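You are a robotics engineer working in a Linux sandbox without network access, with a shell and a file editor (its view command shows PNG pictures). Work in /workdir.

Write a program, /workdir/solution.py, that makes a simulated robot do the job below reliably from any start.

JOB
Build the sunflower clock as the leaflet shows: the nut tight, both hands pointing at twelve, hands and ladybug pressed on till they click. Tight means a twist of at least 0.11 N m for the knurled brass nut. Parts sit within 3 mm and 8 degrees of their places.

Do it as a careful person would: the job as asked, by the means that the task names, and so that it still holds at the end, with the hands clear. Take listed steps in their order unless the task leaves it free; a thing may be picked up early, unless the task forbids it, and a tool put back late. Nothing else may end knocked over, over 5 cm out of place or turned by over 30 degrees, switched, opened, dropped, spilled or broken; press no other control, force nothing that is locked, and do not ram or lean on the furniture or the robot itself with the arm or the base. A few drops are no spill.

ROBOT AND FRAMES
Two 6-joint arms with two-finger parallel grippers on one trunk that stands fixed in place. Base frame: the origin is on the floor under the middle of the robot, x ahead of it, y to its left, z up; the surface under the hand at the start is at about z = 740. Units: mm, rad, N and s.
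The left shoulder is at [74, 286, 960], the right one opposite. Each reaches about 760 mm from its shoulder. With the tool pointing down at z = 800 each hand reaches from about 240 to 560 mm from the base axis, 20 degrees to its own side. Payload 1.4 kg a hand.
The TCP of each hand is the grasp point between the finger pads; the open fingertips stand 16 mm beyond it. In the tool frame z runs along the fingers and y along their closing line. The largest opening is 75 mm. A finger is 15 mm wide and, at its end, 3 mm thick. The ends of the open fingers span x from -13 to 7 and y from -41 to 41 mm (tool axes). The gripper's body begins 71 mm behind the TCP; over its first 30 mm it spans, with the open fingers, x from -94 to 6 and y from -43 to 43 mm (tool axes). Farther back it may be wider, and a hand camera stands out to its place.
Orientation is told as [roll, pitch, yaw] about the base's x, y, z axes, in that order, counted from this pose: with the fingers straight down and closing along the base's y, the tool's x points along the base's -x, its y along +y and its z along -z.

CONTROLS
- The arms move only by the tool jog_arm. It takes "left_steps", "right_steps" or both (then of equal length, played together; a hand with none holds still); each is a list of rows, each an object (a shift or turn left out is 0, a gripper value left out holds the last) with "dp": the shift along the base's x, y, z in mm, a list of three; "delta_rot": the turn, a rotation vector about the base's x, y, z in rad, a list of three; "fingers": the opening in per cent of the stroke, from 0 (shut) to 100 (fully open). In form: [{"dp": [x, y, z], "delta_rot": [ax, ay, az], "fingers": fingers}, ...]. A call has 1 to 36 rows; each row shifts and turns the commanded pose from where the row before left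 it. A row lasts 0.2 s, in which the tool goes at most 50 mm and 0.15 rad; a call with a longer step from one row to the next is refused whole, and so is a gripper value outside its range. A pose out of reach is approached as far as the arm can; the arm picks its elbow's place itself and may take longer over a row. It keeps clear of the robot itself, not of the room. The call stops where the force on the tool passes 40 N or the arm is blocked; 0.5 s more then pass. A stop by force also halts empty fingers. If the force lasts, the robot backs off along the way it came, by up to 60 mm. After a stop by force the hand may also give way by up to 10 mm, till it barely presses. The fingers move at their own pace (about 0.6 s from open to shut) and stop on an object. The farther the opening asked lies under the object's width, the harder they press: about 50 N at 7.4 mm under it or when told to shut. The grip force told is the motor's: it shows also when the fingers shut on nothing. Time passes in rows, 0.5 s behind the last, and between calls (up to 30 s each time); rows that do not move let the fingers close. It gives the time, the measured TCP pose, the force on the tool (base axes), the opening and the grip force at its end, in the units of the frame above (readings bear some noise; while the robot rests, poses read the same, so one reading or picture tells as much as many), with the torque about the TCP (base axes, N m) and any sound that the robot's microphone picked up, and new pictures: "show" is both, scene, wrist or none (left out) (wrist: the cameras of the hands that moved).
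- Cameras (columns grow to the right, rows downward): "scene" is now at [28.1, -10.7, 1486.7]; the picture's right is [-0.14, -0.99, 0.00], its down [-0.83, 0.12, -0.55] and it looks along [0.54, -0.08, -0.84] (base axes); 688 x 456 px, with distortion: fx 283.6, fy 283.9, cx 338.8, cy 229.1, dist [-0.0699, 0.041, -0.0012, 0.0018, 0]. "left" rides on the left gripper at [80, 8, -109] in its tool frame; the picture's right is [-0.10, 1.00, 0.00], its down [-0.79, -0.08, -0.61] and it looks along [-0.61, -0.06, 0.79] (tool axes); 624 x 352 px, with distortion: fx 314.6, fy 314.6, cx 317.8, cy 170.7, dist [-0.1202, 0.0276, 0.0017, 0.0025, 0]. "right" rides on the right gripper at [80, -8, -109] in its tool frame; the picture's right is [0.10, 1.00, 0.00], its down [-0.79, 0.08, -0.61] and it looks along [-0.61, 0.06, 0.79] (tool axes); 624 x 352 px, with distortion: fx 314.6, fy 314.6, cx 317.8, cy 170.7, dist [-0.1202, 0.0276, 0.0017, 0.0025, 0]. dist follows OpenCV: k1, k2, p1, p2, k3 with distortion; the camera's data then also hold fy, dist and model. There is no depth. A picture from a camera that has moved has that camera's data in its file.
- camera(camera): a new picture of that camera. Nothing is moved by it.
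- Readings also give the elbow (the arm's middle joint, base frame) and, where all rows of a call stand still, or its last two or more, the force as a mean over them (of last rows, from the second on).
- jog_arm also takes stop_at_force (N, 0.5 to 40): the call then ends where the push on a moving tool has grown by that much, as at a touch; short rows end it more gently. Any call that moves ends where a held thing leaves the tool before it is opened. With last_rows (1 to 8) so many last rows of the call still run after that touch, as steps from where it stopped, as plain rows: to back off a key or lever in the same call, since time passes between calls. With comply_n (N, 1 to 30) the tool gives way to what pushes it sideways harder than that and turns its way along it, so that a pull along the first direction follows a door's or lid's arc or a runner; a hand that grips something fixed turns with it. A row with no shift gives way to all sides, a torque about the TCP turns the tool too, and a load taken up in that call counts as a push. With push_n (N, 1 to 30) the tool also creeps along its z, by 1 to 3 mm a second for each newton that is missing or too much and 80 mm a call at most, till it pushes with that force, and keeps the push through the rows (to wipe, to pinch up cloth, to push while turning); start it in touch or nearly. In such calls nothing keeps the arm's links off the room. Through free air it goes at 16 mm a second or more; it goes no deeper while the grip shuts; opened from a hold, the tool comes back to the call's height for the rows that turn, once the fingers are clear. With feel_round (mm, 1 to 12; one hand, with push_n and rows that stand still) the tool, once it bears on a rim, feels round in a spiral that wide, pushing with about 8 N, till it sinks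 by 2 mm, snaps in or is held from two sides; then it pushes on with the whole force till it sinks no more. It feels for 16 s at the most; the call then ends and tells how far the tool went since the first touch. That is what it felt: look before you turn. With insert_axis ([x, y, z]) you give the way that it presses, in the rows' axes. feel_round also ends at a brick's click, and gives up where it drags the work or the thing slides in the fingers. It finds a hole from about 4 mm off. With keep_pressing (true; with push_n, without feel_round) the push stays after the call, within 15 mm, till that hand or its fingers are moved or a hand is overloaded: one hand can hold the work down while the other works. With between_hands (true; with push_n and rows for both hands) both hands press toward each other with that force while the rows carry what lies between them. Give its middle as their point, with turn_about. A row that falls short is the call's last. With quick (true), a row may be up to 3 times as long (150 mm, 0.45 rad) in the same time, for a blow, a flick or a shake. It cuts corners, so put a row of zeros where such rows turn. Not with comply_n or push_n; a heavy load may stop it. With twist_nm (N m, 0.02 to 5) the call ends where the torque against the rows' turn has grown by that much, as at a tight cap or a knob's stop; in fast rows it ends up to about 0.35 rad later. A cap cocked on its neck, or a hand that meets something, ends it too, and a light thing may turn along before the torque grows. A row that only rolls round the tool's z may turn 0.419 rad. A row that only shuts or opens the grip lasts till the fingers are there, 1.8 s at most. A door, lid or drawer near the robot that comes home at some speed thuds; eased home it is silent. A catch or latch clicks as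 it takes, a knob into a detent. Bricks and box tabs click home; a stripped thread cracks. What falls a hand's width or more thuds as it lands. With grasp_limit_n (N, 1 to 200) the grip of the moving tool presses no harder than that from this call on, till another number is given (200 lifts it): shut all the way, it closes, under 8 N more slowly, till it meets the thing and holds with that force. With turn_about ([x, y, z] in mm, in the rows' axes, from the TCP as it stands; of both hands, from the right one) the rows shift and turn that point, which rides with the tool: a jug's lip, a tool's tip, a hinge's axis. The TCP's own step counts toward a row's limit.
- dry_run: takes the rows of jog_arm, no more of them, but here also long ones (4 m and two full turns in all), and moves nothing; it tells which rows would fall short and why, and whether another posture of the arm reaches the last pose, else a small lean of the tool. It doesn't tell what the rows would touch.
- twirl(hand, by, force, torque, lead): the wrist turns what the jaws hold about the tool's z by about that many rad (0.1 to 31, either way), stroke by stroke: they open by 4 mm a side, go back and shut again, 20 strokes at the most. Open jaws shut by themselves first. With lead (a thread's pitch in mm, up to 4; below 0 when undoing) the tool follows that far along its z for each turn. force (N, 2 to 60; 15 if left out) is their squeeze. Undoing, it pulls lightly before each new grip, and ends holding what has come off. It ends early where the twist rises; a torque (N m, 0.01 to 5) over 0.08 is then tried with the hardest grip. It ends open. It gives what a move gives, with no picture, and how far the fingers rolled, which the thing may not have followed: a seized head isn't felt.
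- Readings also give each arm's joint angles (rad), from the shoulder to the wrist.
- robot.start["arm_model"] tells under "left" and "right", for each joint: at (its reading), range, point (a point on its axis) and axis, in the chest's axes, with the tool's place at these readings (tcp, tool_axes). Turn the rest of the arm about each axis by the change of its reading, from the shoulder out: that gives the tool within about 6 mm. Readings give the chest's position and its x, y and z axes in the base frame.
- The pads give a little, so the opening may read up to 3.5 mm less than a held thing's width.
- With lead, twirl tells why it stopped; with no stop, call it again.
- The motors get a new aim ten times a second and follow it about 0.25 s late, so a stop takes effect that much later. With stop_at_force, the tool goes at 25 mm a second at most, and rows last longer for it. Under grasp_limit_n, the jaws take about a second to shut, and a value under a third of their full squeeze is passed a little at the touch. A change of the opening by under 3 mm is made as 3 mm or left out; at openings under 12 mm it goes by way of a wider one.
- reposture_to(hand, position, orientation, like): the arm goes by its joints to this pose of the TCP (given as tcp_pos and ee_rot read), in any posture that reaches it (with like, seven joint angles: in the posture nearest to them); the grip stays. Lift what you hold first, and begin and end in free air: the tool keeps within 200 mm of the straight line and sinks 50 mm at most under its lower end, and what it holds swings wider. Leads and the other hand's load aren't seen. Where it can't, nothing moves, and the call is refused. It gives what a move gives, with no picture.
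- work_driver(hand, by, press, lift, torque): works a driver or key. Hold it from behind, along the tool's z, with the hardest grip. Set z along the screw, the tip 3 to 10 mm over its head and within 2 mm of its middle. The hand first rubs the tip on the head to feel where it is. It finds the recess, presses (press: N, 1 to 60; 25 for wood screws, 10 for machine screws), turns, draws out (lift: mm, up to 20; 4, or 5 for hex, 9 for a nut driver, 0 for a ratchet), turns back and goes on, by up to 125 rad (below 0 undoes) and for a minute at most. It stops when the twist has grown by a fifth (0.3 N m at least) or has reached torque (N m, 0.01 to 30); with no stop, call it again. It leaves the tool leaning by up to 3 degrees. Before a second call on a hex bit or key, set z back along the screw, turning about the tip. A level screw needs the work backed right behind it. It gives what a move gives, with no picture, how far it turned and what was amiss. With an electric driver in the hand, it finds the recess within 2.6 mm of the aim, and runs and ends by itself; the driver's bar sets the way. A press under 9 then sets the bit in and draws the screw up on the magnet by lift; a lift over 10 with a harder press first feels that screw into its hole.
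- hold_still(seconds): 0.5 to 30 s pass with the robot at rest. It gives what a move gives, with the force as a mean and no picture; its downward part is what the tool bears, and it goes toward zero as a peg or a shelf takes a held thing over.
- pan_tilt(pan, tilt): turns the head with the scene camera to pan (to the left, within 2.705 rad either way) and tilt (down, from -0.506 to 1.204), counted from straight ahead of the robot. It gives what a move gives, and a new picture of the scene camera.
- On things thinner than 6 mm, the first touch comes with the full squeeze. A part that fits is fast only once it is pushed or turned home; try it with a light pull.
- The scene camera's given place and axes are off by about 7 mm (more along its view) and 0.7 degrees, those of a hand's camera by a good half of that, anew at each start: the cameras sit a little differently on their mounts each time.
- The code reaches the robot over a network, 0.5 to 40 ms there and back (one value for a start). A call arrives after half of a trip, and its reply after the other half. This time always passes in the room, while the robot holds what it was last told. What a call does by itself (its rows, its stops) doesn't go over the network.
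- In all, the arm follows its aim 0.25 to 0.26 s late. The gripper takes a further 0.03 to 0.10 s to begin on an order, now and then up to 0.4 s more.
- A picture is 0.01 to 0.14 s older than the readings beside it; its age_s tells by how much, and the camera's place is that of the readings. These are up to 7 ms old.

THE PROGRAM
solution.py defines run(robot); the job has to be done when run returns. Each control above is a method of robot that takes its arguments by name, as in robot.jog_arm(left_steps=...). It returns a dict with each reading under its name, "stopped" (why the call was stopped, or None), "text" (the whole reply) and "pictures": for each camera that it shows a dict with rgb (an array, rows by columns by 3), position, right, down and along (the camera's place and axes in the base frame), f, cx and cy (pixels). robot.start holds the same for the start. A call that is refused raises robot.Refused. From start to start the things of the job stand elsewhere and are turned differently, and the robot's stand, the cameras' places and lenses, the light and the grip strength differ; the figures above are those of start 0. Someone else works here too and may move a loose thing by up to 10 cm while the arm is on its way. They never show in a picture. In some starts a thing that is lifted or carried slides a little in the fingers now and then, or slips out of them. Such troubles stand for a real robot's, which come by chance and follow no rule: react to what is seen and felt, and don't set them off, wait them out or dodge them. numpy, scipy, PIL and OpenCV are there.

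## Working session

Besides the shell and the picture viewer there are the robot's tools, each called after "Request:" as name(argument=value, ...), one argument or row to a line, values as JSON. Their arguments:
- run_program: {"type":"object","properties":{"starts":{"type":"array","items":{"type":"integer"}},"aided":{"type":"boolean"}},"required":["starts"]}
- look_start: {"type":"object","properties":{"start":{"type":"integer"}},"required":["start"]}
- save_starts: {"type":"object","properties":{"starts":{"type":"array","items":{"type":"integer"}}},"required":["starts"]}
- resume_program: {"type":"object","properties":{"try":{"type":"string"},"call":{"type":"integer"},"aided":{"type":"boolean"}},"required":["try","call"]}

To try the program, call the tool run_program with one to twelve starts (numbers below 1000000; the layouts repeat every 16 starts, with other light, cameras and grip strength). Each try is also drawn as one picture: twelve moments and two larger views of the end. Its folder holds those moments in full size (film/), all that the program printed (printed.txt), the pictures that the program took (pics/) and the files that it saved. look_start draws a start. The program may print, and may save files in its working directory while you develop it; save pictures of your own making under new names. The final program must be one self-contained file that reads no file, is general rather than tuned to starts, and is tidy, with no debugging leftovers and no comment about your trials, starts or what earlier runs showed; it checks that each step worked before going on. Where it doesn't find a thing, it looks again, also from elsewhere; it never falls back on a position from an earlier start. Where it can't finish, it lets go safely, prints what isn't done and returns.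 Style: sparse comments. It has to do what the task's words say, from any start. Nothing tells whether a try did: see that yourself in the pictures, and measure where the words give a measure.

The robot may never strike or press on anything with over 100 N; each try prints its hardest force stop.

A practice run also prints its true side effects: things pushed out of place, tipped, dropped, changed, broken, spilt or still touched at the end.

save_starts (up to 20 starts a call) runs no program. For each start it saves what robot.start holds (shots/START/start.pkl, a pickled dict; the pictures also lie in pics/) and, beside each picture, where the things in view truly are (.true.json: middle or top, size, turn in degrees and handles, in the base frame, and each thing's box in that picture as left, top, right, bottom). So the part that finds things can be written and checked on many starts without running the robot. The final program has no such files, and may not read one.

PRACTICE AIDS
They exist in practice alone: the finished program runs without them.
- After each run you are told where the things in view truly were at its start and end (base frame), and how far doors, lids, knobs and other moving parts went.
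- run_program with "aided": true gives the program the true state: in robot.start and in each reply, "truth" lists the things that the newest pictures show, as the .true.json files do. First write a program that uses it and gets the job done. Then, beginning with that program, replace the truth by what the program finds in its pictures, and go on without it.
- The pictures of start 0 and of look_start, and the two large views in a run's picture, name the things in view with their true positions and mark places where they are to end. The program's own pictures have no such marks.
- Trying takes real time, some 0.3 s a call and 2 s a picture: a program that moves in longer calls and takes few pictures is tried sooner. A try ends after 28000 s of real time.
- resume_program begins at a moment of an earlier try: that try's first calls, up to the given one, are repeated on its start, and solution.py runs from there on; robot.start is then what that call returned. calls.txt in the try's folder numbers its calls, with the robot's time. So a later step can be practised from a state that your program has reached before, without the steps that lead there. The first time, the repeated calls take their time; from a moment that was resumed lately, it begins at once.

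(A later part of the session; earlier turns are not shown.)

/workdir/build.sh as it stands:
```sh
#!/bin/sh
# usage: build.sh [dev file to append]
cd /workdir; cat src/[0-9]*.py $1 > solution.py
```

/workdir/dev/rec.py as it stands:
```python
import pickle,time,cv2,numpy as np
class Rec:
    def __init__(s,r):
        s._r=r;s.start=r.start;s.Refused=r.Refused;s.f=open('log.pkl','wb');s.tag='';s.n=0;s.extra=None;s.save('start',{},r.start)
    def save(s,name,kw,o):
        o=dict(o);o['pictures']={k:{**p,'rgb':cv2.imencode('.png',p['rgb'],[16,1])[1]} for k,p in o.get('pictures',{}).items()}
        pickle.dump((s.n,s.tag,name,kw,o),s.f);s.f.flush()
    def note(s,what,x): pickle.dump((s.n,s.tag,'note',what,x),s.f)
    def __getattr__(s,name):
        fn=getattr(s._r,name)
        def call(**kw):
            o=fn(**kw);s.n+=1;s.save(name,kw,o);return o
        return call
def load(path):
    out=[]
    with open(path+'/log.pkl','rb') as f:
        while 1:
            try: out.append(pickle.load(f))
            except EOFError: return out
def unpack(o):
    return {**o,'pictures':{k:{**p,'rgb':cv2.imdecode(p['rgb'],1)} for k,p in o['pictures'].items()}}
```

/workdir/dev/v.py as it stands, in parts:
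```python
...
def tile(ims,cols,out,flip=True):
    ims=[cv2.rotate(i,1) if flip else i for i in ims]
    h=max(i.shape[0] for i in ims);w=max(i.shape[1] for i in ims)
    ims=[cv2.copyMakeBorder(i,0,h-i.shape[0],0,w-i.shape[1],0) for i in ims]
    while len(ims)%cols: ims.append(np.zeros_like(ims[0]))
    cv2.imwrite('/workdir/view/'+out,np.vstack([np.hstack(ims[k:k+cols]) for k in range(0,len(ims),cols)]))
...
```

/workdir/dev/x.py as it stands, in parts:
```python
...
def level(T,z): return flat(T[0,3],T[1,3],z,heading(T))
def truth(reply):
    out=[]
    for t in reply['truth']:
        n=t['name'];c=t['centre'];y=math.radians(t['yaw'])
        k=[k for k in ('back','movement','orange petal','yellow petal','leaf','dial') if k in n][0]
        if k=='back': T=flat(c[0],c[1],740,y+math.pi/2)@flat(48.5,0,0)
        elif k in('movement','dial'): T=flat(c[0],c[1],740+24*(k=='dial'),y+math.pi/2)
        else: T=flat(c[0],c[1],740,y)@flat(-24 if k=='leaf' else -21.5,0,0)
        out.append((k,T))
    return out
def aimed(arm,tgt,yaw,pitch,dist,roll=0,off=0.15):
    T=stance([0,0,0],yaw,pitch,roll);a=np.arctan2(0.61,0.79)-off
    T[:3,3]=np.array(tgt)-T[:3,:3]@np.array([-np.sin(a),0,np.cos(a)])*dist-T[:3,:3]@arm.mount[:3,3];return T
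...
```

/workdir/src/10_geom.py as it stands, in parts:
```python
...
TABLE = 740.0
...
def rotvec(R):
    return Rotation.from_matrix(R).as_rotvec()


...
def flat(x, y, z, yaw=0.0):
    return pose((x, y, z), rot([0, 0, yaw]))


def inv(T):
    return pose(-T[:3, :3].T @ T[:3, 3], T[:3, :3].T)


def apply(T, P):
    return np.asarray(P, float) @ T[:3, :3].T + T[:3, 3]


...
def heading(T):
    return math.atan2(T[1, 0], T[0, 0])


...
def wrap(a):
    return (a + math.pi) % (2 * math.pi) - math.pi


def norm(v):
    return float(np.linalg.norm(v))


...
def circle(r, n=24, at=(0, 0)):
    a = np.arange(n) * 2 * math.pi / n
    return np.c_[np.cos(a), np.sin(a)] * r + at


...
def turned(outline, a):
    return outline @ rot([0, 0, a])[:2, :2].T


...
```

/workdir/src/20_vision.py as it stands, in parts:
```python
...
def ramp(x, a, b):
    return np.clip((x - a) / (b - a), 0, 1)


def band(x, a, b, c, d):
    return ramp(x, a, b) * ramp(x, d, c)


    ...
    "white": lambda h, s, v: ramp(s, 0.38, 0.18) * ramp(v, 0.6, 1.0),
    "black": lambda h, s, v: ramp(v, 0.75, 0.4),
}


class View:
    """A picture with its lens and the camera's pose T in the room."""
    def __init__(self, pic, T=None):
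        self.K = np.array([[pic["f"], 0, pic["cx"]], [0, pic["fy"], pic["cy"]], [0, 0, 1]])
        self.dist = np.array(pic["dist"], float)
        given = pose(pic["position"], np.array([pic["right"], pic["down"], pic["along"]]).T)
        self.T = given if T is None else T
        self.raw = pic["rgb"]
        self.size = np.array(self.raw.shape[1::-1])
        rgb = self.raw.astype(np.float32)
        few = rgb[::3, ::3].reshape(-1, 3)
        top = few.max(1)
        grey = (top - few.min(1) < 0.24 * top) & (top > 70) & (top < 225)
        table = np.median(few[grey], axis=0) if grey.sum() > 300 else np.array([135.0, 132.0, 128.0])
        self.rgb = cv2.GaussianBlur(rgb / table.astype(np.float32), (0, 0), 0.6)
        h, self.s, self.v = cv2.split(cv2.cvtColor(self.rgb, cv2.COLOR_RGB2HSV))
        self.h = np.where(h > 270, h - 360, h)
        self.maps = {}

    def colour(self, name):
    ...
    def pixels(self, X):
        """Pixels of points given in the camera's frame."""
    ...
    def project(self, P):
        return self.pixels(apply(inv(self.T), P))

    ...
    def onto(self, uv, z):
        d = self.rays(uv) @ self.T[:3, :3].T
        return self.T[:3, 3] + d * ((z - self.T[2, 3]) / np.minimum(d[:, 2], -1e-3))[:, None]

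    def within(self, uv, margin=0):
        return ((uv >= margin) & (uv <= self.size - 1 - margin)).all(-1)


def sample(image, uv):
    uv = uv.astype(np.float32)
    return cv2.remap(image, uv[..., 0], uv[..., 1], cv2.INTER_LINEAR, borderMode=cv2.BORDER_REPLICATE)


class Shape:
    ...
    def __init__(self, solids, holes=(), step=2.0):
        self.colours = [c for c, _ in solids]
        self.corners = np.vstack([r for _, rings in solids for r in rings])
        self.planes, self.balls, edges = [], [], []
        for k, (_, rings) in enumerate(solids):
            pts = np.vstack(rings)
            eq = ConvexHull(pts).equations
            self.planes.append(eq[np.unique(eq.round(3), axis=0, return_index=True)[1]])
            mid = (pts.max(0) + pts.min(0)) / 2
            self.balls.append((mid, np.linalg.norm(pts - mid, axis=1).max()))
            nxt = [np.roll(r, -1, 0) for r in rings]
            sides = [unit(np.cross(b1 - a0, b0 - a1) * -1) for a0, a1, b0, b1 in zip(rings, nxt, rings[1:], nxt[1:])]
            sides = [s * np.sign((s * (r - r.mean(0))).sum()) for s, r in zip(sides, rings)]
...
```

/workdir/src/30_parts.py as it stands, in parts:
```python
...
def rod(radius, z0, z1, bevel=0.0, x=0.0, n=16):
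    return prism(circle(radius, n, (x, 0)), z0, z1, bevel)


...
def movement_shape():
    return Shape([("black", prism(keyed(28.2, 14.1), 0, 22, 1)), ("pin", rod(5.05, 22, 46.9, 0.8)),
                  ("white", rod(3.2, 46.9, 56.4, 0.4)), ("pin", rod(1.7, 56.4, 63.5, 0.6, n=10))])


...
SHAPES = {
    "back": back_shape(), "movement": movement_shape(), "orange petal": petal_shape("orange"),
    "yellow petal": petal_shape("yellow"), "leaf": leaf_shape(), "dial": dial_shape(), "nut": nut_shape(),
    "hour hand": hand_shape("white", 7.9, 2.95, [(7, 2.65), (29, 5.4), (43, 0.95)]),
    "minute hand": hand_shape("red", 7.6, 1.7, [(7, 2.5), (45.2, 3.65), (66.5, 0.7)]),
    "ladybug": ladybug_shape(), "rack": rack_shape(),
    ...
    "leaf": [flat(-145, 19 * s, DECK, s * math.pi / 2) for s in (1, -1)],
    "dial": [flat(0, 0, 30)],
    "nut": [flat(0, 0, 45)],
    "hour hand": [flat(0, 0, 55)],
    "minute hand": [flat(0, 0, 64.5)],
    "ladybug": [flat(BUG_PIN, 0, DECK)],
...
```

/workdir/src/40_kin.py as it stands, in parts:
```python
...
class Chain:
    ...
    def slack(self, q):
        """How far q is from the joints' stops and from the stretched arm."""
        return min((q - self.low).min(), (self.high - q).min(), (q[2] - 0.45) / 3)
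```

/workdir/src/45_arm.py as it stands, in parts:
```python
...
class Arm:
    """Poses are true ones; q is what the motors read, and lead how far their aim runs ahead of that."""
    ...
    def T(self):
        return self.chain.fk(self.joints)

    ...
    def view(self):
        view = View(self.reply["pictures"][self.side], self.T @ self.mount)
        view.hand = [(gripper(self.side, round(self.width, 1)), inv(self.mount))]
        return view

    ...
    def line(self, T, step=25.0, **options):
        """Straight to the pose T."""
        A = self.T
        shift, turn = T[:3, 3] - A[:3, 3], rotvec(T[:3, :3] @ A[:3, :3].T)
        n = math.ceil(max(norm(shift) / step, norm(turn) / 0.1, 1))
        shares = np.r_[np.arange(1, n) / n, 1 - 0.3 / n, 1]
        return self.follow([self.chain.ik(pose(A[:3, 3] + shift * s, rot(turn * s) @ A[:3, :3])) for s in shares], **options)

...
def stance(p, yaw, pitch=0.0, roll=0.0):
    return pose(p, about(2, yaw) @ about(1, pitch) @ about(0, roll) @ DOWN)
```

View /workdir/view/s.png

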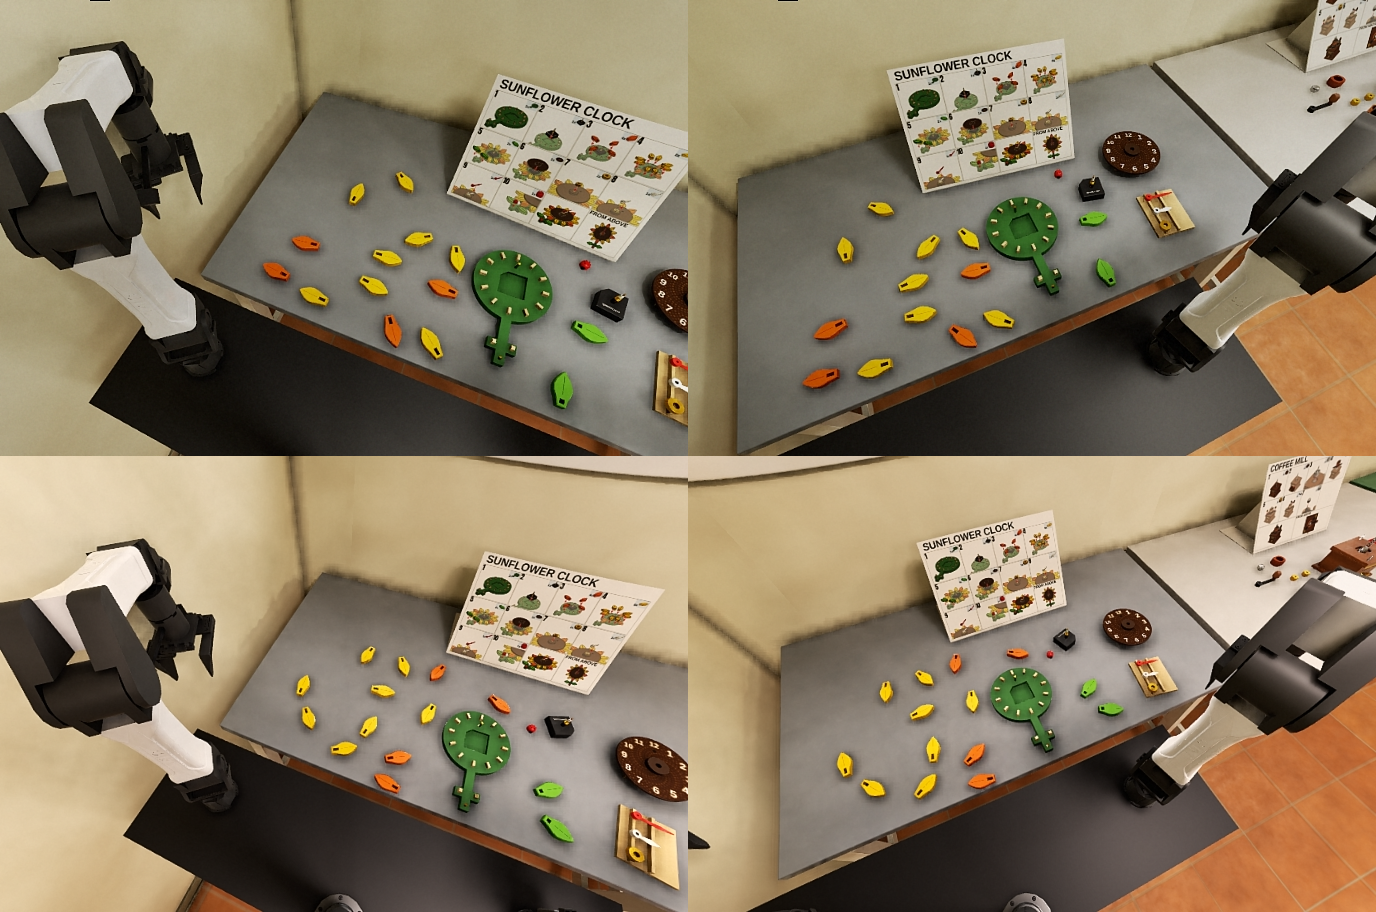

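```bash
cd /workdir && cat dev/x.py > dev/e2.py && cat >> dev/e2.py <<'E'
def run(robot):
    A=Arm(robot,'right');T=A.T;print(np.array(robot.start['arm_model']['right']['point'])[:2],A.chain.low,A.chain.high)
    def ok(G):
        r=robot.dry_run(right_steps=[{'dp':(G[:3,3]-T[:3,3]).tolist(),'delta_rot':rotvec(G[:3,:3]@T[:3,:3].T).tolist()}]);return 'every row' in r['text'],r['text']
    for y,z,yaw,pitch in((-100,760,0,0),(-100,800,0,0),(-100,840,0,0),(-100,760,0,-.3),(-100,800,0,-.3),(-100,840,0,-.3),(-100,760,0,.3),(-100,760,1.57,0),(-100,800,1.57,0),(-100,760,2.6,0),(-100,760,-.8,0),(-420,760,0,0),(-420,760,0,-.3),(0,760,.8,0),(0,880,.8,0)):
        lo,hi=140,332;why=''
        for i in range(6):
            m=(lo+hi)/2;good,t=ok(stance((m,y,z),yaw,pitch))
            if good: hi=m
            else: lo=m;why=t
        print(y,z,yaw,pitch,'x',hi,'%.2f'%A.slack(stance((lo,y,z),yaw,pitch)),why[42:90])
E
./build.sh dev/e2.py
```

```text
(no output)
```

Request:
run_program(
  starts=[20],
  aided=true,
)

```text
start 20: the program ran to its end; ended at 3 s after 90 calls; force stops 0; side effects: none; picture: runs/020_start20/film.png
truly, at the start (base frame, mm): green clock back middle [377.0, -47.0, 758.0], turned -88.0 degrees; black clock movement middle [440.0, -215.0, 772.0], turned -123.0 degrees; orange petal middle [254.0, 196.0, 747.0], turned -89.0 degrees; yellow petal middle [380.0, 327.0, 747.0], turned 63.0 degrees; yellow petal middle [483.0, 350.0, 747.0], turned -170.0 degrees; orange petal middle [287.0, 393.0, 747.0], turned -110.0 degrees; yellow petal middle [312.0, 303.0, 747.0], turned 101.0 degrees; yellow petal middle [324.0, 496.0, 747.0], turned 34.0 degrees; orange petal middle [389.0, 104.0, 747.0], turned 30.0 degrees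; yellow petal middle [658.0, 288.0, 747.0], turned 22.0 degrees; yellow petal middle [558.0, 475.0, 747.0], turned 78.0 degrees; orange petal middle [508.0, 241.0, 747.0], turned -131.0 degrees; yellow petal middle [364.0, 215.0, 747.0], turned 22.0 degrees; yellow petal middle [561.0, 154.0, 747.0], turned 20.0 degrees; brown clock dial middle [521.0, -382.0, 771.0], turned -91.0 degrees; green leaf middle [266.0, -247.0, 747.0], turned 80.0 degrees
truly, at the end (base frame, mm): green clock back middle [377.0, -47.0, 758.0], turned -88.0 degrees; black clock movement middle [440.0, -215.0, 772.0], turned -123.0 degrees; orange petal middle [254.0, 196.0, 747.0], turned -89.0 degrees; yellow petal middle [380.0, 327.0, 747.0], turned 63.0 degrees; yellow petal middle [483.0, 350.0, 747.0], turned -170.0 degrees; orange petal middle [287.0, 393.0, 747.0], turned -110.0 degrees; yellow petal middle [312.0, 303.0, 747.0], turned 101.0 degrees; yellow petal middle [324.0, 496.0, 747.0], turned 34.0 degrees; orange petal middle [389.0, 104.0, 747.0], turned 30.0 degrees; yellow petal middle [658.0, 288.0, 747.0], turned 22.0 degrees; yellow petal middle [558.0, 475.0, 747.0], turned 78.0 degrees; orange petal middle [508.0, 241.0, 747.0], turned -131.0 degrees; yellow petal middle [364.0, 215.0, 747.0], turned 22.0 degrees; yellow petal middle [561.0, 154.0, 747.0], turned 20.0 degrees; brown clock dial middle [521.0, -382.0, 771.0], turned -91.0 degrees; green leaf middle [266.0, -247.0, 747.0], turned 80.0 degrees
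[[  60.  -300.   -40.9]
 [  77.  -289.4    0. ]] [-2.58 -1.54  0.03 -1.54  0.03 -2.06] [3.02 2.06 3.05 1.54 3.11 2.06]
-100 760 0 0 x 170.0 0.61  the arm would meet the robot's body; short by 6
-100 800 0 0 x 170.0 0.65  the arm would meet the robot's body; short by 5
-100 840 0 0 x 170.0 0.63  the arm would meet the robot's body; short by 6
-100 760 0 -0.3 x 299.0 0.61  the arm would meet the robot's body; short by 9
-100 800 0 -0.3 x 188.0 0.54  the arm would meet the robot's body; short by 4
-100 840 0 -0.3 x 176.0 0.60  the arm would meet the robot's body; short by 4
-100 760 0 0.3 x 161.0 0.61  the arm would meet the robot's body; short by 4
-100 760 1.57 0 x 227.0 0.60  the arm would meet the robot's body; short by 7
-100 800 1.57 0 x 227.0 0.59  the arm would meet the robot's body; short by 5
-100 760 2.6 0 x 278.0 0.36  the arm would meet the robot's body; short by 7
-100 760 -0.8 0 x 212.0 0.51  the arm would meet the robot's body; short by 5
-420 760 0 0 x 179.0 0.40  the arm would meet the robot's body; short by 1
-420 760 0 -0.3 x 299.0 0.57  the arm would meet the robot's body; short by 1
0 760 0.8 0 x 212.0 0.46  the arm would meet the robot's body; short by 8
0 880 0.8 0 x 143.0 0.45
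```

```bash
cd /workdir && head -n 6 runs/020*/printed.txt; cat > dev/t16.py <<'E'
exec(open('/workdir/dev/v.py').read())
sys.path.insert(0,'/workdir/dev');import rec
P=[rec.unpack(o)['pictures']['scene'] for n,t,name,kw,o in rec.load('runs/018_start16') if name=='pan_tilt']
v=View(P[0]);w=View(P[1])
for z in(700,740,760,800): print(z,v.onto([[178,281],[90,403]],z),w.onto([[1191-688,277],[1283-688,400]],z))
print('leaflet foot',w.onto([[920-688,192],[1074-688,159]],740),v.onto([[447,194],[620,261]],740))
for z in(950,1000,1050): print('top',z,w.onto([[887-688,69],[1064-688,39]],z))
E
python dev/t16.py
```

```text
[[  60.  -300.   -40.9]
 [  77.  -289.4    0. ]] [-2.58 -1.54  0.03 -1.54  0.03 -2.06] [3.02 2.06 3.05 1.54 3.11 2.06]
-100 760 0 0 x 170.0 0.61  the arm would meet the robot's body; short by 6
-100 800 0 0 x 170.0 0.65  the arm would meet the robot's body; short by 5
-100 840 0 0 x 170.0 0.63  the arm would meet the robot's body; short by 6
-100 760 0 -0.3 x 299.0 0.61  the arm would meet the robot's body; short by 9
700 [[205.43 517.29 700.  ]
 [-86.6  522.57 700.  ]] [[ 211.46 -529.9   700.  ]
 [ -85.52 -537.34  700.  ]]
740 [[196.11 492.41 740.  ]
 [-81.06 497.42 740.  ]] [[ 201.83 -504.41  740.  ]
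 [ -80.04 -511.47  740.  ]]
760 [[191.45 479.97 760.  ]
 [-78.29 484.85 760.  ]] [[ 197.01 -491.66  760.  ]
 [ -77.29 -498.53  760.  ]]
800 [[182.13 455.1  800.  ]
 [-72.75 459.7  800.  ]] [[ 187.39 -466.16  800.  ]
 [ -71.8  -472.66  800.  ]]
leaflet foot [[ 675.38   -3.85  740.  ]
 [ 622.92 -422.87  740.  ]] [[ 669.72   -1.13  740.  ]
 [ 634.9  -424.35  740.  ]]
top 950 [[ 903.02  -26.38  950.  ]
 [ 848.93 -483.58  950.  ]]
top 1000 [[ 820.85  -26.63 1000.  ]
 [ 771.81 -441.17 1000.  ]]
top 1050 [[ 738.68  -26.87 1050.  ]
 [ 694.68 -398.76 1050.  ]]
```

```bash
cd /workdir && python - <<'E'
import re
p='src/20_vision.py';s=open(p).read()
s=s.replace('''    "black": lambda h, s, v: ramp(v, 0.75, 0.4),
''','''    "black": lambda h, s, v: ramp(v, 0.75, 0.4),
    "bright": lambda h, s, v: ramp(s, 0.3, 0.18) * ramp(v, 1.2, 1.4),
    "table": lambda h, s, v: ramp(s, 0.3, 0.18) * band(v, 0.4, 0.6, 1.25, 1.45),
''')
s=s.replace('''        self.maps = {}
''','''        self.maps, self.hand = {}, []
''')
open(p,'w').write(s)
p='src/30_parts.py';s=open(p).read()
s=s.replace('rod(1.7, 56.4, 63.5, 0.6, n=10)','rod(1.7, 56.4, 64.6, 0.6, n=10)')
s=s.replace('''    "dial": [flat(0, 0, 30)],
    "nut": [flat(0, 0, 45)],
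    "hour hand": [flat(0, 0, 55)],
    "minute hand": [flat(0, 0, 64.5)],''','''    "dial": [flat(0, 0, 31)],
    "nut": [flat(0, 0, 46.8)],
    "hour hand": [flat(0, 0, 56.6)],
    "minute hand": [flat(0, 0, 65.8)],''')
open(p,'w').write(s)
E
cat > src/35_find.py <<'E'


# ---------------------------------------------------------------- finding things

def overhead(view, image, z, box, mm):
    """A map of the picture, laid out on the plane z (rows along y), and where it is known."""
    x, y = np.meshgrid(np.arange(box[0], box[1], mm), np.arange(box[2], box[3], mm))
    X = apply(inv(view.T), np.stack([x, y, np.full(x.shape, float(z))], -1))
    uv = view.pixels(X)
    known = view.within(uv) & (np.hypot(X[..., 0], X[..., 1]) < 1.7 * X[..., 2])
    if view.hand:
        known &= sample(view.masked(), uv) == 0
    return sample(image, uv) * known, known.astype(np.float32)


@functools.lru_cache(maxsize=None)
def stencil(kind, mm, yaw):
    """A kind's footprint less its holes, and a band around it, both centred on its origin."""
    shape = SHAPES[kind]
    gap = 0.35 * min(shape.top, 22) + mm
    n = math.ceil((shape.radius + gap + 8) / mm)
    fine = np.zeros((8 * n + 4,) * 2, np.uint8)

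    def paint(outline, value):
        points = ((turned(outline, yaw) / mm + n + 0.5) * 4 - 0.5).round().astype(np.int32)
        cv2.fillConvexPoly(fine, cv2.convexHull(points), value)

    for outline in shape.plans:
        paint(outline, 255)
    away = cv2.distanceTransform(255 - fine, cv2.DIST_L2, 3) * mm / 4
    around = ((away > gap) & (away < gap + 7)).astype(np.float32)
    for outline in shape.rims:
        paint(outline, 0)
    masks = [cv2.resize(m, (2 * n + 1,) * 2, interpolation=cv2.INTER_AREA) for m in (fine.astype(np.float32), around)]
    return [m / m.sum() for m in masks]


def spot(view, kind, z, box, mm=2.0, bare=True, most=12):
    """Rough poses (score, T) of a kind that lies at the height z within box, with bare table around it or not."""
    shape = SHAPES[kind]
    colour = {"white": "bright"}.get(shape.colours[0], shape.colours[0])
    pad = shape.radius + 20
    wide = (box[0] - pad, box[1] + pad, box[2] - pad, box[3] + pad)
    level = z + 0.6 * shape.body
    own, known = overhead(view, view.colour(colour), level, wide, mm)
    rest = overhead(view, view.colour("table"), level, wide, mm)[0] if bare else known - own
    own, rest = own + 0.35 * (1 - known), rest + 0.5 * (1 - known)
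    count = {"dial": 1, "nut": 1, "ladybug": 1, "back": 72}.get(kind, 24)
    best, which = np.zeros_like(own), np.zeros_like(own)
    for yaw in np.arange(count) * 2 * math.pi / count:
        inside, around = stencil(kind, mm, yaw)
        score = cv2.filter2D(own, -1, inside) * cv2.filter2D(rest, -1, around)
        which[score > best] = yaw
        best = np.maximum(best, score)
    found = []
    while len(found) < most:
        row, col = np.unravel_index(best.argmax(), best.shape)
        score, T = best[row, col], flat(wide[0] + col * mm, wide[2] + row * mm, z, which[row, col])
        if score < 0.25:
            break
        best[row, col] = 0
        cv2.circle(best, (int(col), int(row)), int(0.5 * shape.radius / mm), 0, -1)
        middle = apply(T, shape.middle)
        apart = all(norm(middle - apply(U, shape.middle)) > 0.55 * shape.radius for _, U in found)
        if apart and box[0] <= T[0, 3] <= box[1] and box[2] <= T[1, 3] <= box[3]:
            found.append((float(score), T))
    return found


def around(T, reach):
    return T[0, 3] - reach, T[0, 3] + reach, T[1, 3] - reach, T[1, 3] + reach


@functools.lru_cache(maxsize=None)
def numerals():
    image = np.zeros((640, 640), np.uint8)
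    for hour in range(1, 13):
        (w, h), _ = cv2.getTextSize(str(hour), cv2.FONT_HERSHEY_SIMPLEX, 2.3, 10)
        x, y = 320 + 252 * math.sin(hour * math.pi / 6), 320 - 252 * math.cos(hour * math.pi / 6)
        cv2.putText(image, str(hour), (round(x - w / 2), round(y + h / 2 - 3)), cv2.FONT_HERSHEY_SIMPLEX, 2.3, 255, 10)
    return cv2.GaussianBlur(image.astype(np.float32), (0, 0), 3)


def dial_heading(view, T):
    """The dial's pose with x toward its twelve, and how far that reading leads the next best."""
    a, r = np.meshgrid(np.arange(360) * math.pi / 180, np.arange(52.0, 75.0))
    P = np.stack([r * np.cos(a), r * np.sin(a), np.full(a.shape, 5.0)], -1)
    uv = view.project(apply(T, P))
    known = view.within(uv) & ((sample(view.masked(), uv) == 0) if view.hand else True)
    if known.mean() < 0.3:
        return T, 0.0
    seen = sample(view.rgb[..., 2], uv)
    seen = (seen - seen[known].mean()) * known
    model = sample(numerals(), 319.5 - 4 * P[..., 1::-1])
    model -= model.mean()
    rolled = [np.roll(model, k, 1) * known for k in range(360)]
    match = np.array([(m * seen).sum() / (norm(m) * norm(seen) + 1e-9) for m in rolled])
    k = int(match.argmax())
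    rival = np.roll(match, -k)[15:-15].max()
    return T @ flat(0, 0, 0, math.radians(k)), match[k] - rival


def find_leaflet(view):
    """The leaflet as a wedge that leans back from its foot, or None."""
    box, mm = (450, 1300, -800, 800), 4.0
    bright = overhead(view, view.colour("bright"), TABLE, box, mm)[0] > 0.5
    bright = cv2.morphologyEx(bright.astype(np.uint8), cv2.MORPH_CLOSE, np.ones((5, 5), np.uint8))
    for contour in sorted(cv2.findContours(bright, cv2.RETR_EXTERNAL, cv2.CHAIN_APPROX_NONE)[0], key=len)[:-4:-1]:
        hull = cv2.approxPolyDP(cv2.convexHull(contour), 3, True)[:, 0] * mm + box[::2]
        for a, b in zip(hull, np.roll(hull, -1, 0)):
            mid, along = (a + b) / 2, a - b
            if 330 < along[1] < 520 and abs(along[0]) < 0.5 * along[1] and mid[0] < 900 and abs(mid[1]) < 500:
                return flat(*mid, TABLE, math.atan2(-along[0], along[1]))
    return None
E
python - <<'E'
p='/workdir/src/20_vision.py';s=open(p).read()
s=s.replace('''        self.planes, self.balls, edges = [], [], []
''','''        self.plans = [np.vstack(rings)[:, :2] for _, rings in solids]
        self.rims = [rim[:, :2] for _, rim, _ in holes]
        self.radius, self.top = np.linalg.norm(self.corners[:, :2], axis=1).max(), self.corners[:, 2].max()
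        self.body = np.vstack(solids[0][1])[:, 2].max()
        self.middle = np.r_[(self.plans[0].max(0) + self.plans[0].min(0)) / 2, 0]
        self.planes, self.balls, edges = [], [], []
''')
s=s.replace('''    def within(self, uv, margin=0):''','''    def masked(self):
        """Where the camera's own gripper fills the picture."""
        mask = np.zeros(self.v.shape, np.uint8)
        for shape, T in self.hand:
            X = apply(T, shape.points)
            for k in range(len(shape.colours)):
                mine = X[(shape.solid == k) & (np.hypot(X[:, 0], X[:, 1]) < 1.7 * X[:, 2])]
                if len(mine):
                    cv2.fillConvexPoly(mask, cv2.convexHull(self.pixels(mine).round().astype(np.int32)), 1)
        return cv2.dilate(mask, np.ones((7, 7), np.uint8))

    def within(self, uv, margin=0):''')
open(p,'w').write(s)
E
cat > dev/t17.py <<'E'
exec(open('/workdir/dev/v.py').read())
sys.path.insert(0,'/workdir/dev');import rec,time
src=open('/workdir/dev/x.py').read();exec(src[src.index('def truth'):src.index('def aimed')])
ims=[]
for d in sorted(glob.glob('runs/018*')):
  for n,t,name,kw,o in rec.load(d):
    if name!='pan_tilt': continue
    o=rec.unpack(o);v=View(o['pictures']['scene']);th=truth(o);t0=time.time();im=v.raw[:,:,::-1].copy();line=''
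    for kind in('back','dial','rack','movement','orange petal','yellow petal','leaf','ladybug'):
        z=TABLE+24*(kind=='dial');F=spot(v,kind,z,(190,780,-720,680),4.0 if kind in('back','dial','rack') else 2.5)
        line+='\n  '+kind[:6]+':'
        for s,T in F:
            mid=SHAPES[kind].middle;c=[(norm(apply(U,mid)-apply(T,mid)),wrap(heading(U)-heading(T))) for k,U in th if k==kind]
            e=min(c) if c else (99,0);line+=' %.2f'%s+('' if e[0]<25 and (abs(e[1])<.4 or kind in('dial','movement')) else '(F)' if e[0]<25 else '(?)')
            u=v.project(apply(T,mid)).astype(int);cv2.putText(im,'%s%d'%(kind[0],s*100),tuple(u),0,.4,(255,0,0),1)
    Lf=find_leaflet(v)
    if Lf is not None: cv2.polylines(im,[v.project(apply(Lf,[[0,-210,0],[0,210,0],[110,210,275],[110,-210,275]])).astype(np.int32)],True,(255,0,255))
    print(d,'%.1fs'%(time.time()-t0),line.replace('\n',' |'));ims.append(im)
tile(ims[2:],2,'s.png',False)
E
python dev/t17.py
```

```text
runs/018_start16 4.6s  |  back: 0.89 |  dial: 0.44(?) 0.26(?) 0.26(?) |  rack: 0.54(?) 0.54(?) 0.52(?) 0.51(?) 0.50(?) 0.49(?) 0.48(?) 0.46(?) 0.46(?) 0.44(?) 0.43(?) 0.43(?) |  moveme: 0.90 0.58(?) 0.53(?) 0.48(?) 0.42(?) 0.42(?) 0.42(?) 0.41 0.40(?) 0.40(?) 0.37(?) 0.36(?) |  orange: 0.98 0.97 0.96 0.92 0.42(?) 0.32(?) 0.31(?) 0.31(?) 0.30(?) 0.30(?) 0.29(?) 0.29(?) |  yellow: 0.98 0.97 0.97 0.97 0.96 0.96 0.96 0.93 0.40(?) 0.37(?) 0.34(?) 0.31(?) |  leaf: 0.97(?) 0.88 0.44(?) 0.38(?) 0.38(?) 0.38(?) 0.37(?) 0.36(?) 0.34(?) 0.34(?) 0.32(?) 0.29(?) |  ladybu: 0.92(?) 0.63(?) 0.62(?) 0.57(?) 0.47(?) 0.45(?) 0.39(?) 0.36(?) 0.33(?) 0.33(?) 0.26(?)
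runs/018_start16 3.8s  |  back: 0.90 |  dial: 0.77 0.35(?) 0.34(?) 0.33(?) 0.30(?) 0.27(?) |  rack: 0.85(?) 0.53(?) 0.52(?) 0.52(?) 0.50(?) 0.49(?) 0.48(?) 0.44(?) 0.43(?) 0.39(?) 0.35(?) 0.35(?) |  moveme: 0.91 0.53(?) 0.48(?) 0.44(?) 0.43(?) 0.41(?) 0.41(?) 0.41(?) 0.39 0.37(?) 0.36(?) 0.36(?) |  orange: 0.98 0.97 0.95 0.91 0.34(?) 0.32(F) 0.31(?) 0.31(?) 0.31(?) 0.31(?) 0.30(?) 0.30(F) |  yellow: 0.98 0.98 0.97 0.97 0.97 0.96 0.96 0.93 0.39(?) 0.35(?) 0.33(?) 0.31(?) |  leaf: 0.96(?) 0.90 0.47(?) 0.38(?) 0.38(?) 0.37(?) 0.37(?) 0.36(?) 0.36(?) 0.33(?) 0.30(?) |  ladybu: 0.91(?) 0.62(?) 0.61(?) 0.52(?) 0.48(?) 0.43(?) 0.42(?) 0.41(?) 0.30(?) 0.30(?) 0.27(?)
runs/018_start17 3.4s  |  back: 0.89 |  dial: 0.68 0.31(?) 0.29 0.29(?) 0.29(?) 0.26(?) |  rack: 0.84(?) 0.51(?) 0.48(?) 0.47(?) 0.46(?) 0.41(?) 0.40(?) 0.37(?) 0.37(?) 0.35(?) 0.34(?) 0.34(?) |  moveme: 0.90 0.56(?) 0.44(?) 0.44(?) 0.42(?) 0.42(?) 0.41(?) 0.39(?) 0.38 0.37(?) 0.35(?) 0.31(?) |  orange: 0.98 0.95 0.91 0.82 0.32(?) 0.31(?) 0.31(?) 0.30(?) 0.30(?) 0.30(?) 0.30(?) 0.30(?) |  yellow: 0.98 0.97 0.97 0.96 0.94 0.93 0.89 0.88 0.37(?) 0.34(?) 0.33(?) 0.31(F) |  leaf: 0.95(?) 0.93 0.36(?) 0.30(?) 0.30(?) 0.30(?) 0.28(?) 0.27(?) 0.27(?) 0.27(?) 0.27(?) 0.26(?) |  ladybu: 0.90(?) 0.57(?) 0.49(?) 0.43(?) 0.43(?) 0.34(?) 0.29(?) 0.26(?)
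runs/018_start17 3.4s  |  back: 0.89 |  dial: 0.75 0.35(?) 0.33(?) 0.32(?) 0.26(?) 0.25(?) |  rack: 0.83(?) 0.49(?) 0.42(?) 0.41(?) 0.40(?) 0.38(?) 0.38(?) 0.37(?) 0.36(?) 0.36(?) 0.33(?) 0.32(?) |  moveme: 0.90 0.50(?) 0.45(?) 0.43(?) 0.42(?) 0.41(?) 0.40(?) 0.40 0.39(?) 0.35(?) 0.33(?) 0.32(?) |  orange: 0.98 0.95 0.90 0.83 0.36(?) 0.32(?) 0.32(?) 0.31(?) 0.31(?) 0.31(?) 0.31(F) 0.31(?) |  yellow: 0.98 0.98 0.98 0.97 0.95 0.94 0.92 0.90 0.36(?) 0.34(?) 0.33(?) 0.28(?) |  leaf: 0.93 0.90(?) 0.36(?) 0.29(F) 0.28(?) 0.27(?) 0.27(?) 0.27(?) 0.27(?) 0.26(?) |  ladybu: 0.87(?) 0.60(?) 0.52(?) 0.50(?) 0.49(?) 0.45(?) 0.37(?) 0.32(?) 0.28(?) 0.27(?)
runs/018_start18 3.6s  |  back: 0.88 |  dial: 0.79 0.35(?) 0.29(?) 0.28(?) 0.28(?) 0.26(?) 0.26(?) |  rack: 0.87(?) 0.44(?) 0.38(?) 0.36(?) 0.35(?) 0.35(?) 0.34(?) 0.34(?) 0.34(?) 0.33(?) 0.33(?) 0.31(?) |  moveme: 0.90 0.46(?) 0.44(?) 0.42(?) 0.40(?) 0.40(?) 0.39(?) 0.39 0.36(?) 0.36(?) 0.35(?) 0.35(?) |  orange: 0.98 0.96 0.94 0.86 0.32(?) 0.31(?) 0.31(?) 0.31(?) 0.31(?) 0.30(?) 0.30(?) 0.30(?) |  yellow: 0.99 0.99 0.97 0.97 0.94 0.91 0.83 0.79 0.36(?) 0.36(?) 0.32(?) 0.32(?) |  leaf: 0.96(?) 0.93 0.51(?) 0.35(?) 0.35(?) 0.35(?) 0.35(?) 0.34(?) 0.34(?) 0.34(?) 0.33(?) 0.27(?) |  ladybu: 0.92(?) 0.60(?) 0.56(?) 0.55(?) 0.53(?) 0.44(?) 0.38(?) 0.34(?) 0.34(?)
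runs/018_start18 4.0s  |  back: 0.89 |  dial: 0.76 0.34(?) 0.34(?) 0.31(?) 0.29(?) 0.27(?) |  rack: 0.80(?) 0.52(?) 0.41(?) 0.41(?) 0.39(?) 0.38(?) 0.36(?) 0.35(?) 0.33(?) 0.33(?) 0.33(?) 0.31(?) |  moveme: 0.86 0.44(?) 0.44(?) 0.39(?) 0.38(?) 0.37(?) 0.35(?) 0.33(?) 0.33 0.33(?) 0.33(?) 0.33(?) |  orange: 0.98 0.96 0.95 0.86 0.44(?) 0.33(?) 0.33(?) 0.32(?) 0.32(?) 0.31(?) 0.31(?) 0.31(?) |  yellow: 0.99 0.99 0.96 0.96 0.94 0.94 0.85 0.81 0.41(?) 0.37(?) 0.36(?) 0.32(?) |  leaf: 0.94 0.89(?) 0.52(?) 0.35(?) 0.34(?) 0.34(?) 0.34(?) 0.34(?) 0.34(?) 0.33(?) 0.26(?) |  ladybu: 0.87(?) 0.56(?) 0.52(?) 0.51(?) 0.48(?) 0.39(?) 0.37(?) 0.32(?) 0.27(?) 0.27(?)
runs/018_start19 4.0s  |  back: 0.88 |  dial: 0.43 0.28(?) 0.27(?) 0.27(?) |  rack: 0.44(?) 0.40(?) 0.40(?) 0.39(?) 0.39(?) 0.39(?) 0.38(?) 0.37(?) 0.36(?) 0.34(?) 0.34(?) 0.32(?) |  moveme: 0.86 0.58(?) 0.47(?) 0.43(?) 0.40(?) 0.39(?) 0.38(?) 0.36(?) 0.36(?) 0.35(?) 0.34(?) 0.34(?) |  orange: 0.98 0.97 0.94 0.93 0.43(?) 0.40(?) 0.33(?) 0.33(?) 0.32(?) 0.32(?) 0.31(?) 0.31(?) |  yellow: 0.99 0.98 0.96 0.96 0.96 0.95 0.90 0.72 0.34(?) 0.33(?) 0.32(?) 0.32(?) |  leaf: 0.98(?) 0.89 0.44(?) 0.37(?) 0.37(?) 0.36(?) 0.36(?) 0.36(?) 0.35(?) 0.35(?) 0.31(?) 0.27(?) |  ladybu: 0.90(?) 0.60(?) 0.59(?) 0.51(?) 0.50(?) 0.46(?) 0.34(?) 0.34(?) 0.34(?) 0.27(?)
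runs/018_start19 3.3s  |  back: 0.88 |  dial: 0.76 0.32(?) 0.31(?) 0.28(?) 0.27(?) |  rack: 0.77(?) 0.51(?) 0.45(?) 0.45(?) 0.45(?) 0.43(?) 0.42(?) 0.41(?) 0.39(?) 0.34(?) 0.33(?) 0.33(?) |  moveme: 0.80 0.54(?) 0.47(?) 0.42(?) 0.40(?) 0.32(?) 0.31(?) 0.31(?) 0.31(?) 0.31(?) 0.30(?) 0.30(?) |  orange: 0.99 0.95 0.94 0.94 0.37(?) 0.34(?) 0.32(?) 0.32(?) 0.32(?) 0.32(?) 0.31(?) 0.31(?) |  yellow: 0.99 0.98 0.98 0.97 0.97 0.95 0.92 0.73 0.34(?) 0.32(?) 0.32(?) 0.30(?) |  leaf: 0.95 0.95(?) 0.47(?) 0.38(?) 0.37(?) 0.36(?) 0.35(?) 0.31(?) 0.28(?) 0.27(?) 0.25(?) |  ladybu: 0.88(?) 0.54(?) 0.52(?) 0.52(?) 0.50(?) 0.37(?) 0.37(?) 0.32(?) 0.29(?)
```

View /workdir/view/s.png

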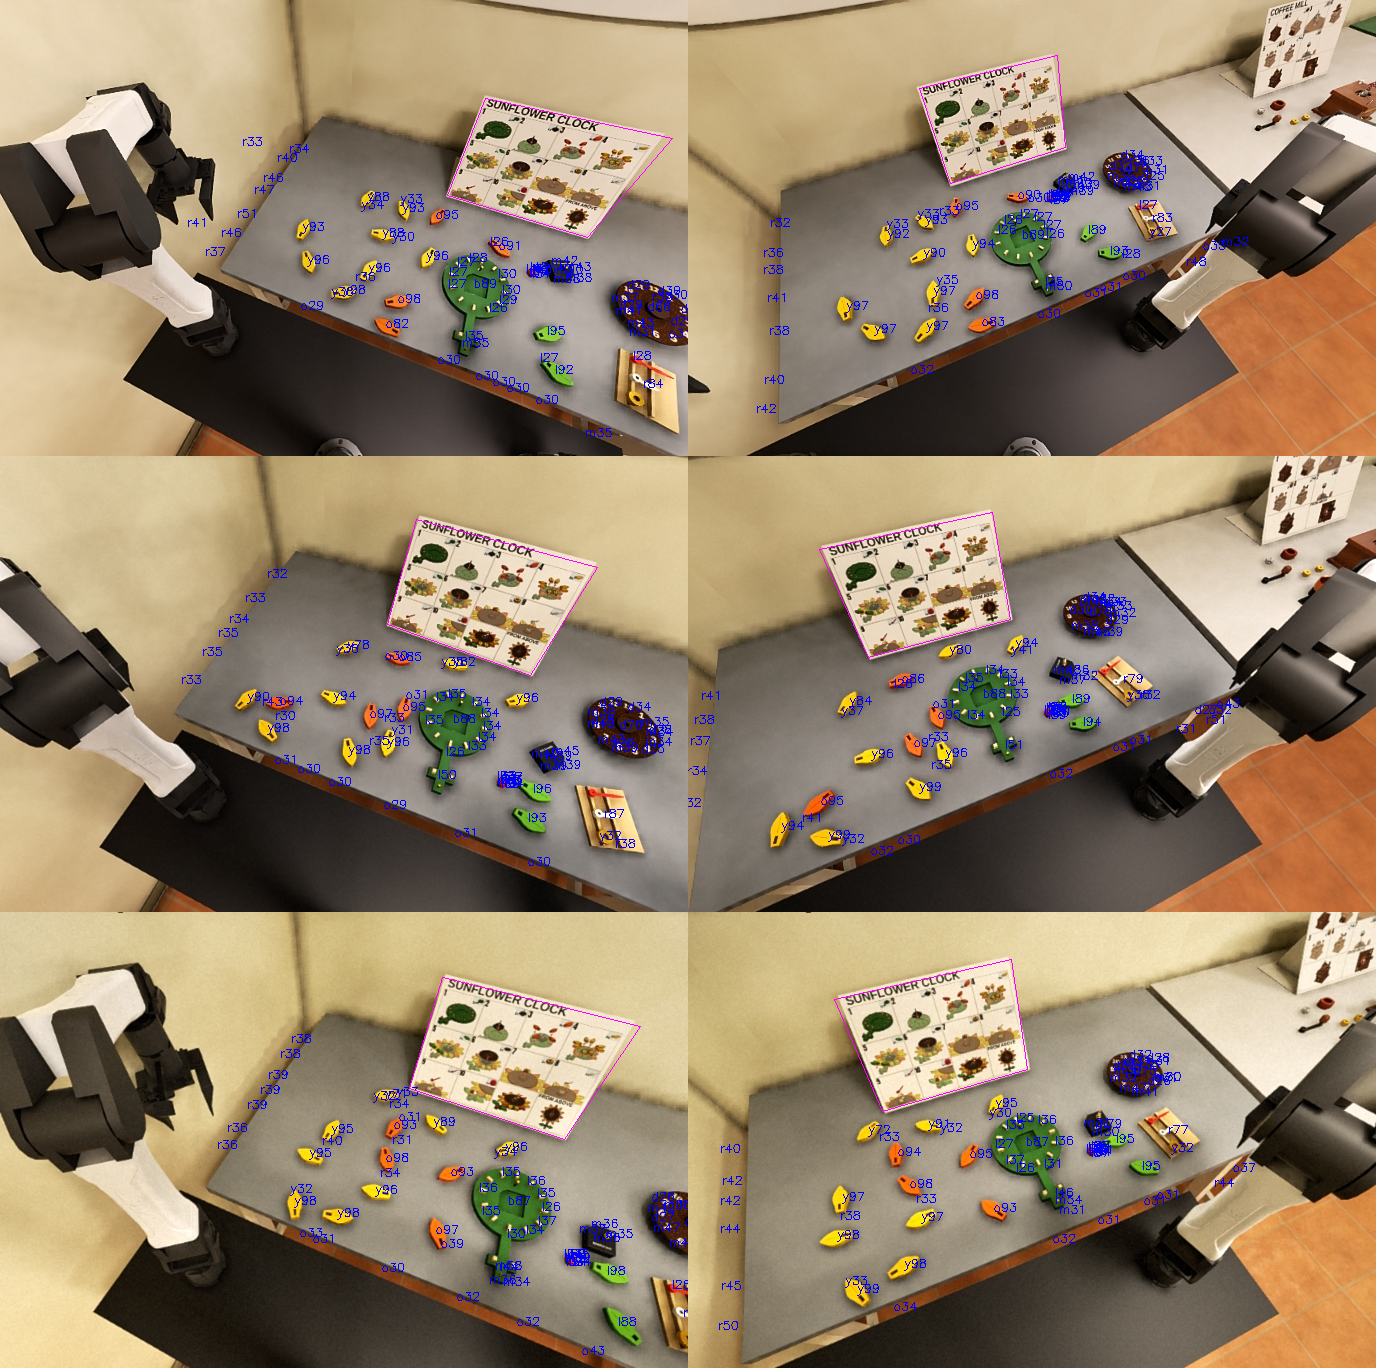

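```bash
cd /workdir && for r in 014 015; do awk '/^def run/{p=1} p' runs/${r}_start4/solution.py; done | cut -c1-330; tail -n 22 runs/015_start4/printed.txt | cut -c1-200; ls runs/016_start4/film | head -20
```

```text
def run(robot):
    robot,L,A,(_,H,B,_)=resume(robot,'012_start4');kind='nut'
    group=[(SHAPES['back'],I4),(SHAPES['movement'],SEATS['movement'][0]),(SHAPES['dial'],flat(0,0,31)),(SHAPES['leaf'],SEATS['leaf'][1])]
    G=grasp(0,2.5,0,0);z=53;yaw=.62;A.look();B=seeback(A,B,group)
    for i in range(12):
        while yaw>-.9:
            C=B@flat(0,0,z);arc(A,(C,C@flat(0,0,-2.5,yaw)@G),-.7,free=False);yaw-=.7
            print('  %.1f'%yaw,'M',A.reply['right_moment'],'F',A.force,'w',A.width,A.reply.get('sound',''),'z %.1f'%(inv(B)@A.T)[2,3])
        A.jog([{}],show=True);B=seeback(A,B,group);tr(A.reply,'dial','back')
        A.line(B@flat(0,0,z,yaw)@G,free=False);A.grip(40)
        C=B@flat(0,0,z);arc(A,(C,C@flat(0,0,3,yaw)@G),1.9-yaw,show=True);yaw=1.9;B=seeback(A,B,group);z=nutz(A,B,z)
        A.line(B@flat(0,0,z,yaw)@G,show=True);B=seeback(A,B,group);A.grip(15)
def run(robot):
    robot,L,A,(_,H,B,_)=resume(robot,'012_start4');kind='nut';B=flat(423,-49,740,math.radians(2))
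    group=[(SHAPES['back'],I4),(SHAPES['movement'],SEATS['movement'][0]),(SHAPES['dial'],flat(0,0,31)),(SHAPES['leaf'],SEATS['leaf'][1])]
    G=grasp(0,2.5,0,0);z=47;A.look();B=seeback(A,B,group);yaw=heading(inv(B)@A.T@inv(G));push=12
    for i in range(22):
        if i==16: push=30
        C=B@flat(0,0,z);arc(A,(C,C@flat(0,0,-push,yaw)@G),-.1,step=.034,free=False);yaw-=.1
        r=A.jog([{}]*3,show=i%2)
        print('  %.2f %.3f'%(yaw,r['right_ee_rot'][2]),'M',r['right_moment'],'F',A.force,'w',A.width,[(k,v) for k,v in r.items() if 'sound' in k or 'hear' in k],r['stopped'],'z %.1f'%(inv(B)@A.T)[2,3])
        if i%2: tr(r,'dial','back')
   truth [('ock back', [374.0, -49.0, 758.0], -89.0, 0, [740.0, 777.0]), ('ock dial', [423.0, -49.0, 778.0], -88.0, 0, [771.0, 786.0])]
  0.31 0.396 M [-0.18, 0.0, 0.34] F [1.97 1.93 5.61] w 24.1 [] None z 63.8
  0.21 0.302 M [-0.14, -0.01, 0.37] F [0.78 0.92 4.64] w 24.1 [] None z 63.6
   truth [('ock back', [377.0, -45.0, 758.0], -94.0, 0, [740.0, 777.0]), ('ock dial', [426.0, -49.0, 778.0], -93.0, 0, [771.0, 786.0])]
  0.11 0.210 M [-0.14, -0.06, 0.41] F [-0.52 -0.39  4.33] w 24.1 [] None z 63.1
  0.01 0.110 M [-0.19, -0.02, 0.38] F [2.09 1.36 5.51] w 24.1 [] None z 63.5
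   truth [('ock back', [382.0, -39.0, 758.0], -102.0, 0, [740.0, 777.0]), ('ock dial', [430.0, -50.0, 779.0], -101.0, 1, [770.0, 787.0])]
  -0.09 0.014 M [-0.15, 0.01, 0.33] F [1.94 0.88 5.03] w 24.1 [] None z 63.1
  -0.19 -0.087 M [-0.17, 0.02, 0.38] F [2.04 1.21 5.34] w 24.1 [] None z 63.1
   truth [('ock back', [387.0, -32.0, 758.0], -111.0, 0, [740.0, 777.0]), ('ock dial', [432.0, -51.0, 779.0], -111.0, 1, [770.0, 787.0])]
  -0.29 -0.194 M [-0.22, 0.0, 0.31] F [1.99 0.06 4.99] w 24.1 [] None z 63.4
  -0.39 -0.290 M [-0.22, -0.02, 0.27] F [ 0.56 -0.08  4.61] w 24.1 [] None z 63.0
   truth [('ock back', [393.0, -27.0, 758.0], -122.0, 0, [740.0, 777.0]), ('ock dial', [434.0, -53.0, 779.0], -121.0, 1, [770.0, 788.0])]
  -0.49 -0.370 M [-0.36, 0.08, 0.47] F [ 1.9  -0.22 11.1 ] w 24.5 [] None z 62.0
  -0.59 -0.472 M [-0.34, 0.06, 0.42] F [ 0.06 -0.43  9.75] w 24.5 [] None z 61.4
   truth [('ock back', [396.0, -23.0, 758.0], -125.0, 0, [740.0, 777.0]), ('ock dial', [435.0, -51.0, 778.0], -124.0, 0, [771.0, 786.0])]
  -0.69 -0.557 M [-0.35, 0.03, 0.48] F [ 1.34 -0.22 11.23] w 24.8 [] None z 61.3
  -0.79 -0.681 M [-0.34, 0.1, 0.23] F [ 1.04 -0.15 10.78] w 24.8 [] None z 60.9
   truth [('ock back', [397.0, -21.0, 758.0], -126.0, 0, [740.0, 777.0]), ('ock dial', [436.0, -51.0, 778.0], -126.0, 0, [771.0, 786.0])]
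  -0.89 -0.787 M [-0.32, 0.1, 0.23] F [-0.06 -0.79  9.87] w 25.2 [] None z 60.6
  -0.99 -0.879 M [-0.3, 0.14, 0.15] F [ 0.95 -0.47 10.84] w 25.2 [] None z 60.6
   truth [('ock back', [397.0, -21.0, 758.0], -126.0, 0, [740.0, 777.0]), ('ock dial', [436.0, -51.0, 778.0], -126.0, 0, [771.0, 786.0])]
00_351s.png
01_370s.png
02_370s.png
03_389s.png
04_411s.png
05_411s.png
06_433s.png
07_433s.png
08_457s.png
09_482s.png
10_482s.png
11_507s.png
```

```bash
cd /workdir && python - <<'E'
import cv2,glob
f=sorted(glob.glob('runs/016_start4/film/*'))[-3:];print(f)
ims=[cv2.imread(x) for x in f];print([i.shape for i in ims])
cv2.imwrite('view/s.png',ims[0])
E
```

```text
['runs/016_start4/film/09_482s.png', 'runs/016_start4/film/10_482s.png', 'runs/016_start4/film/11_507s.png']
[(400, 640, 3), (400, 640, 3), (400, 640, 3)]
```

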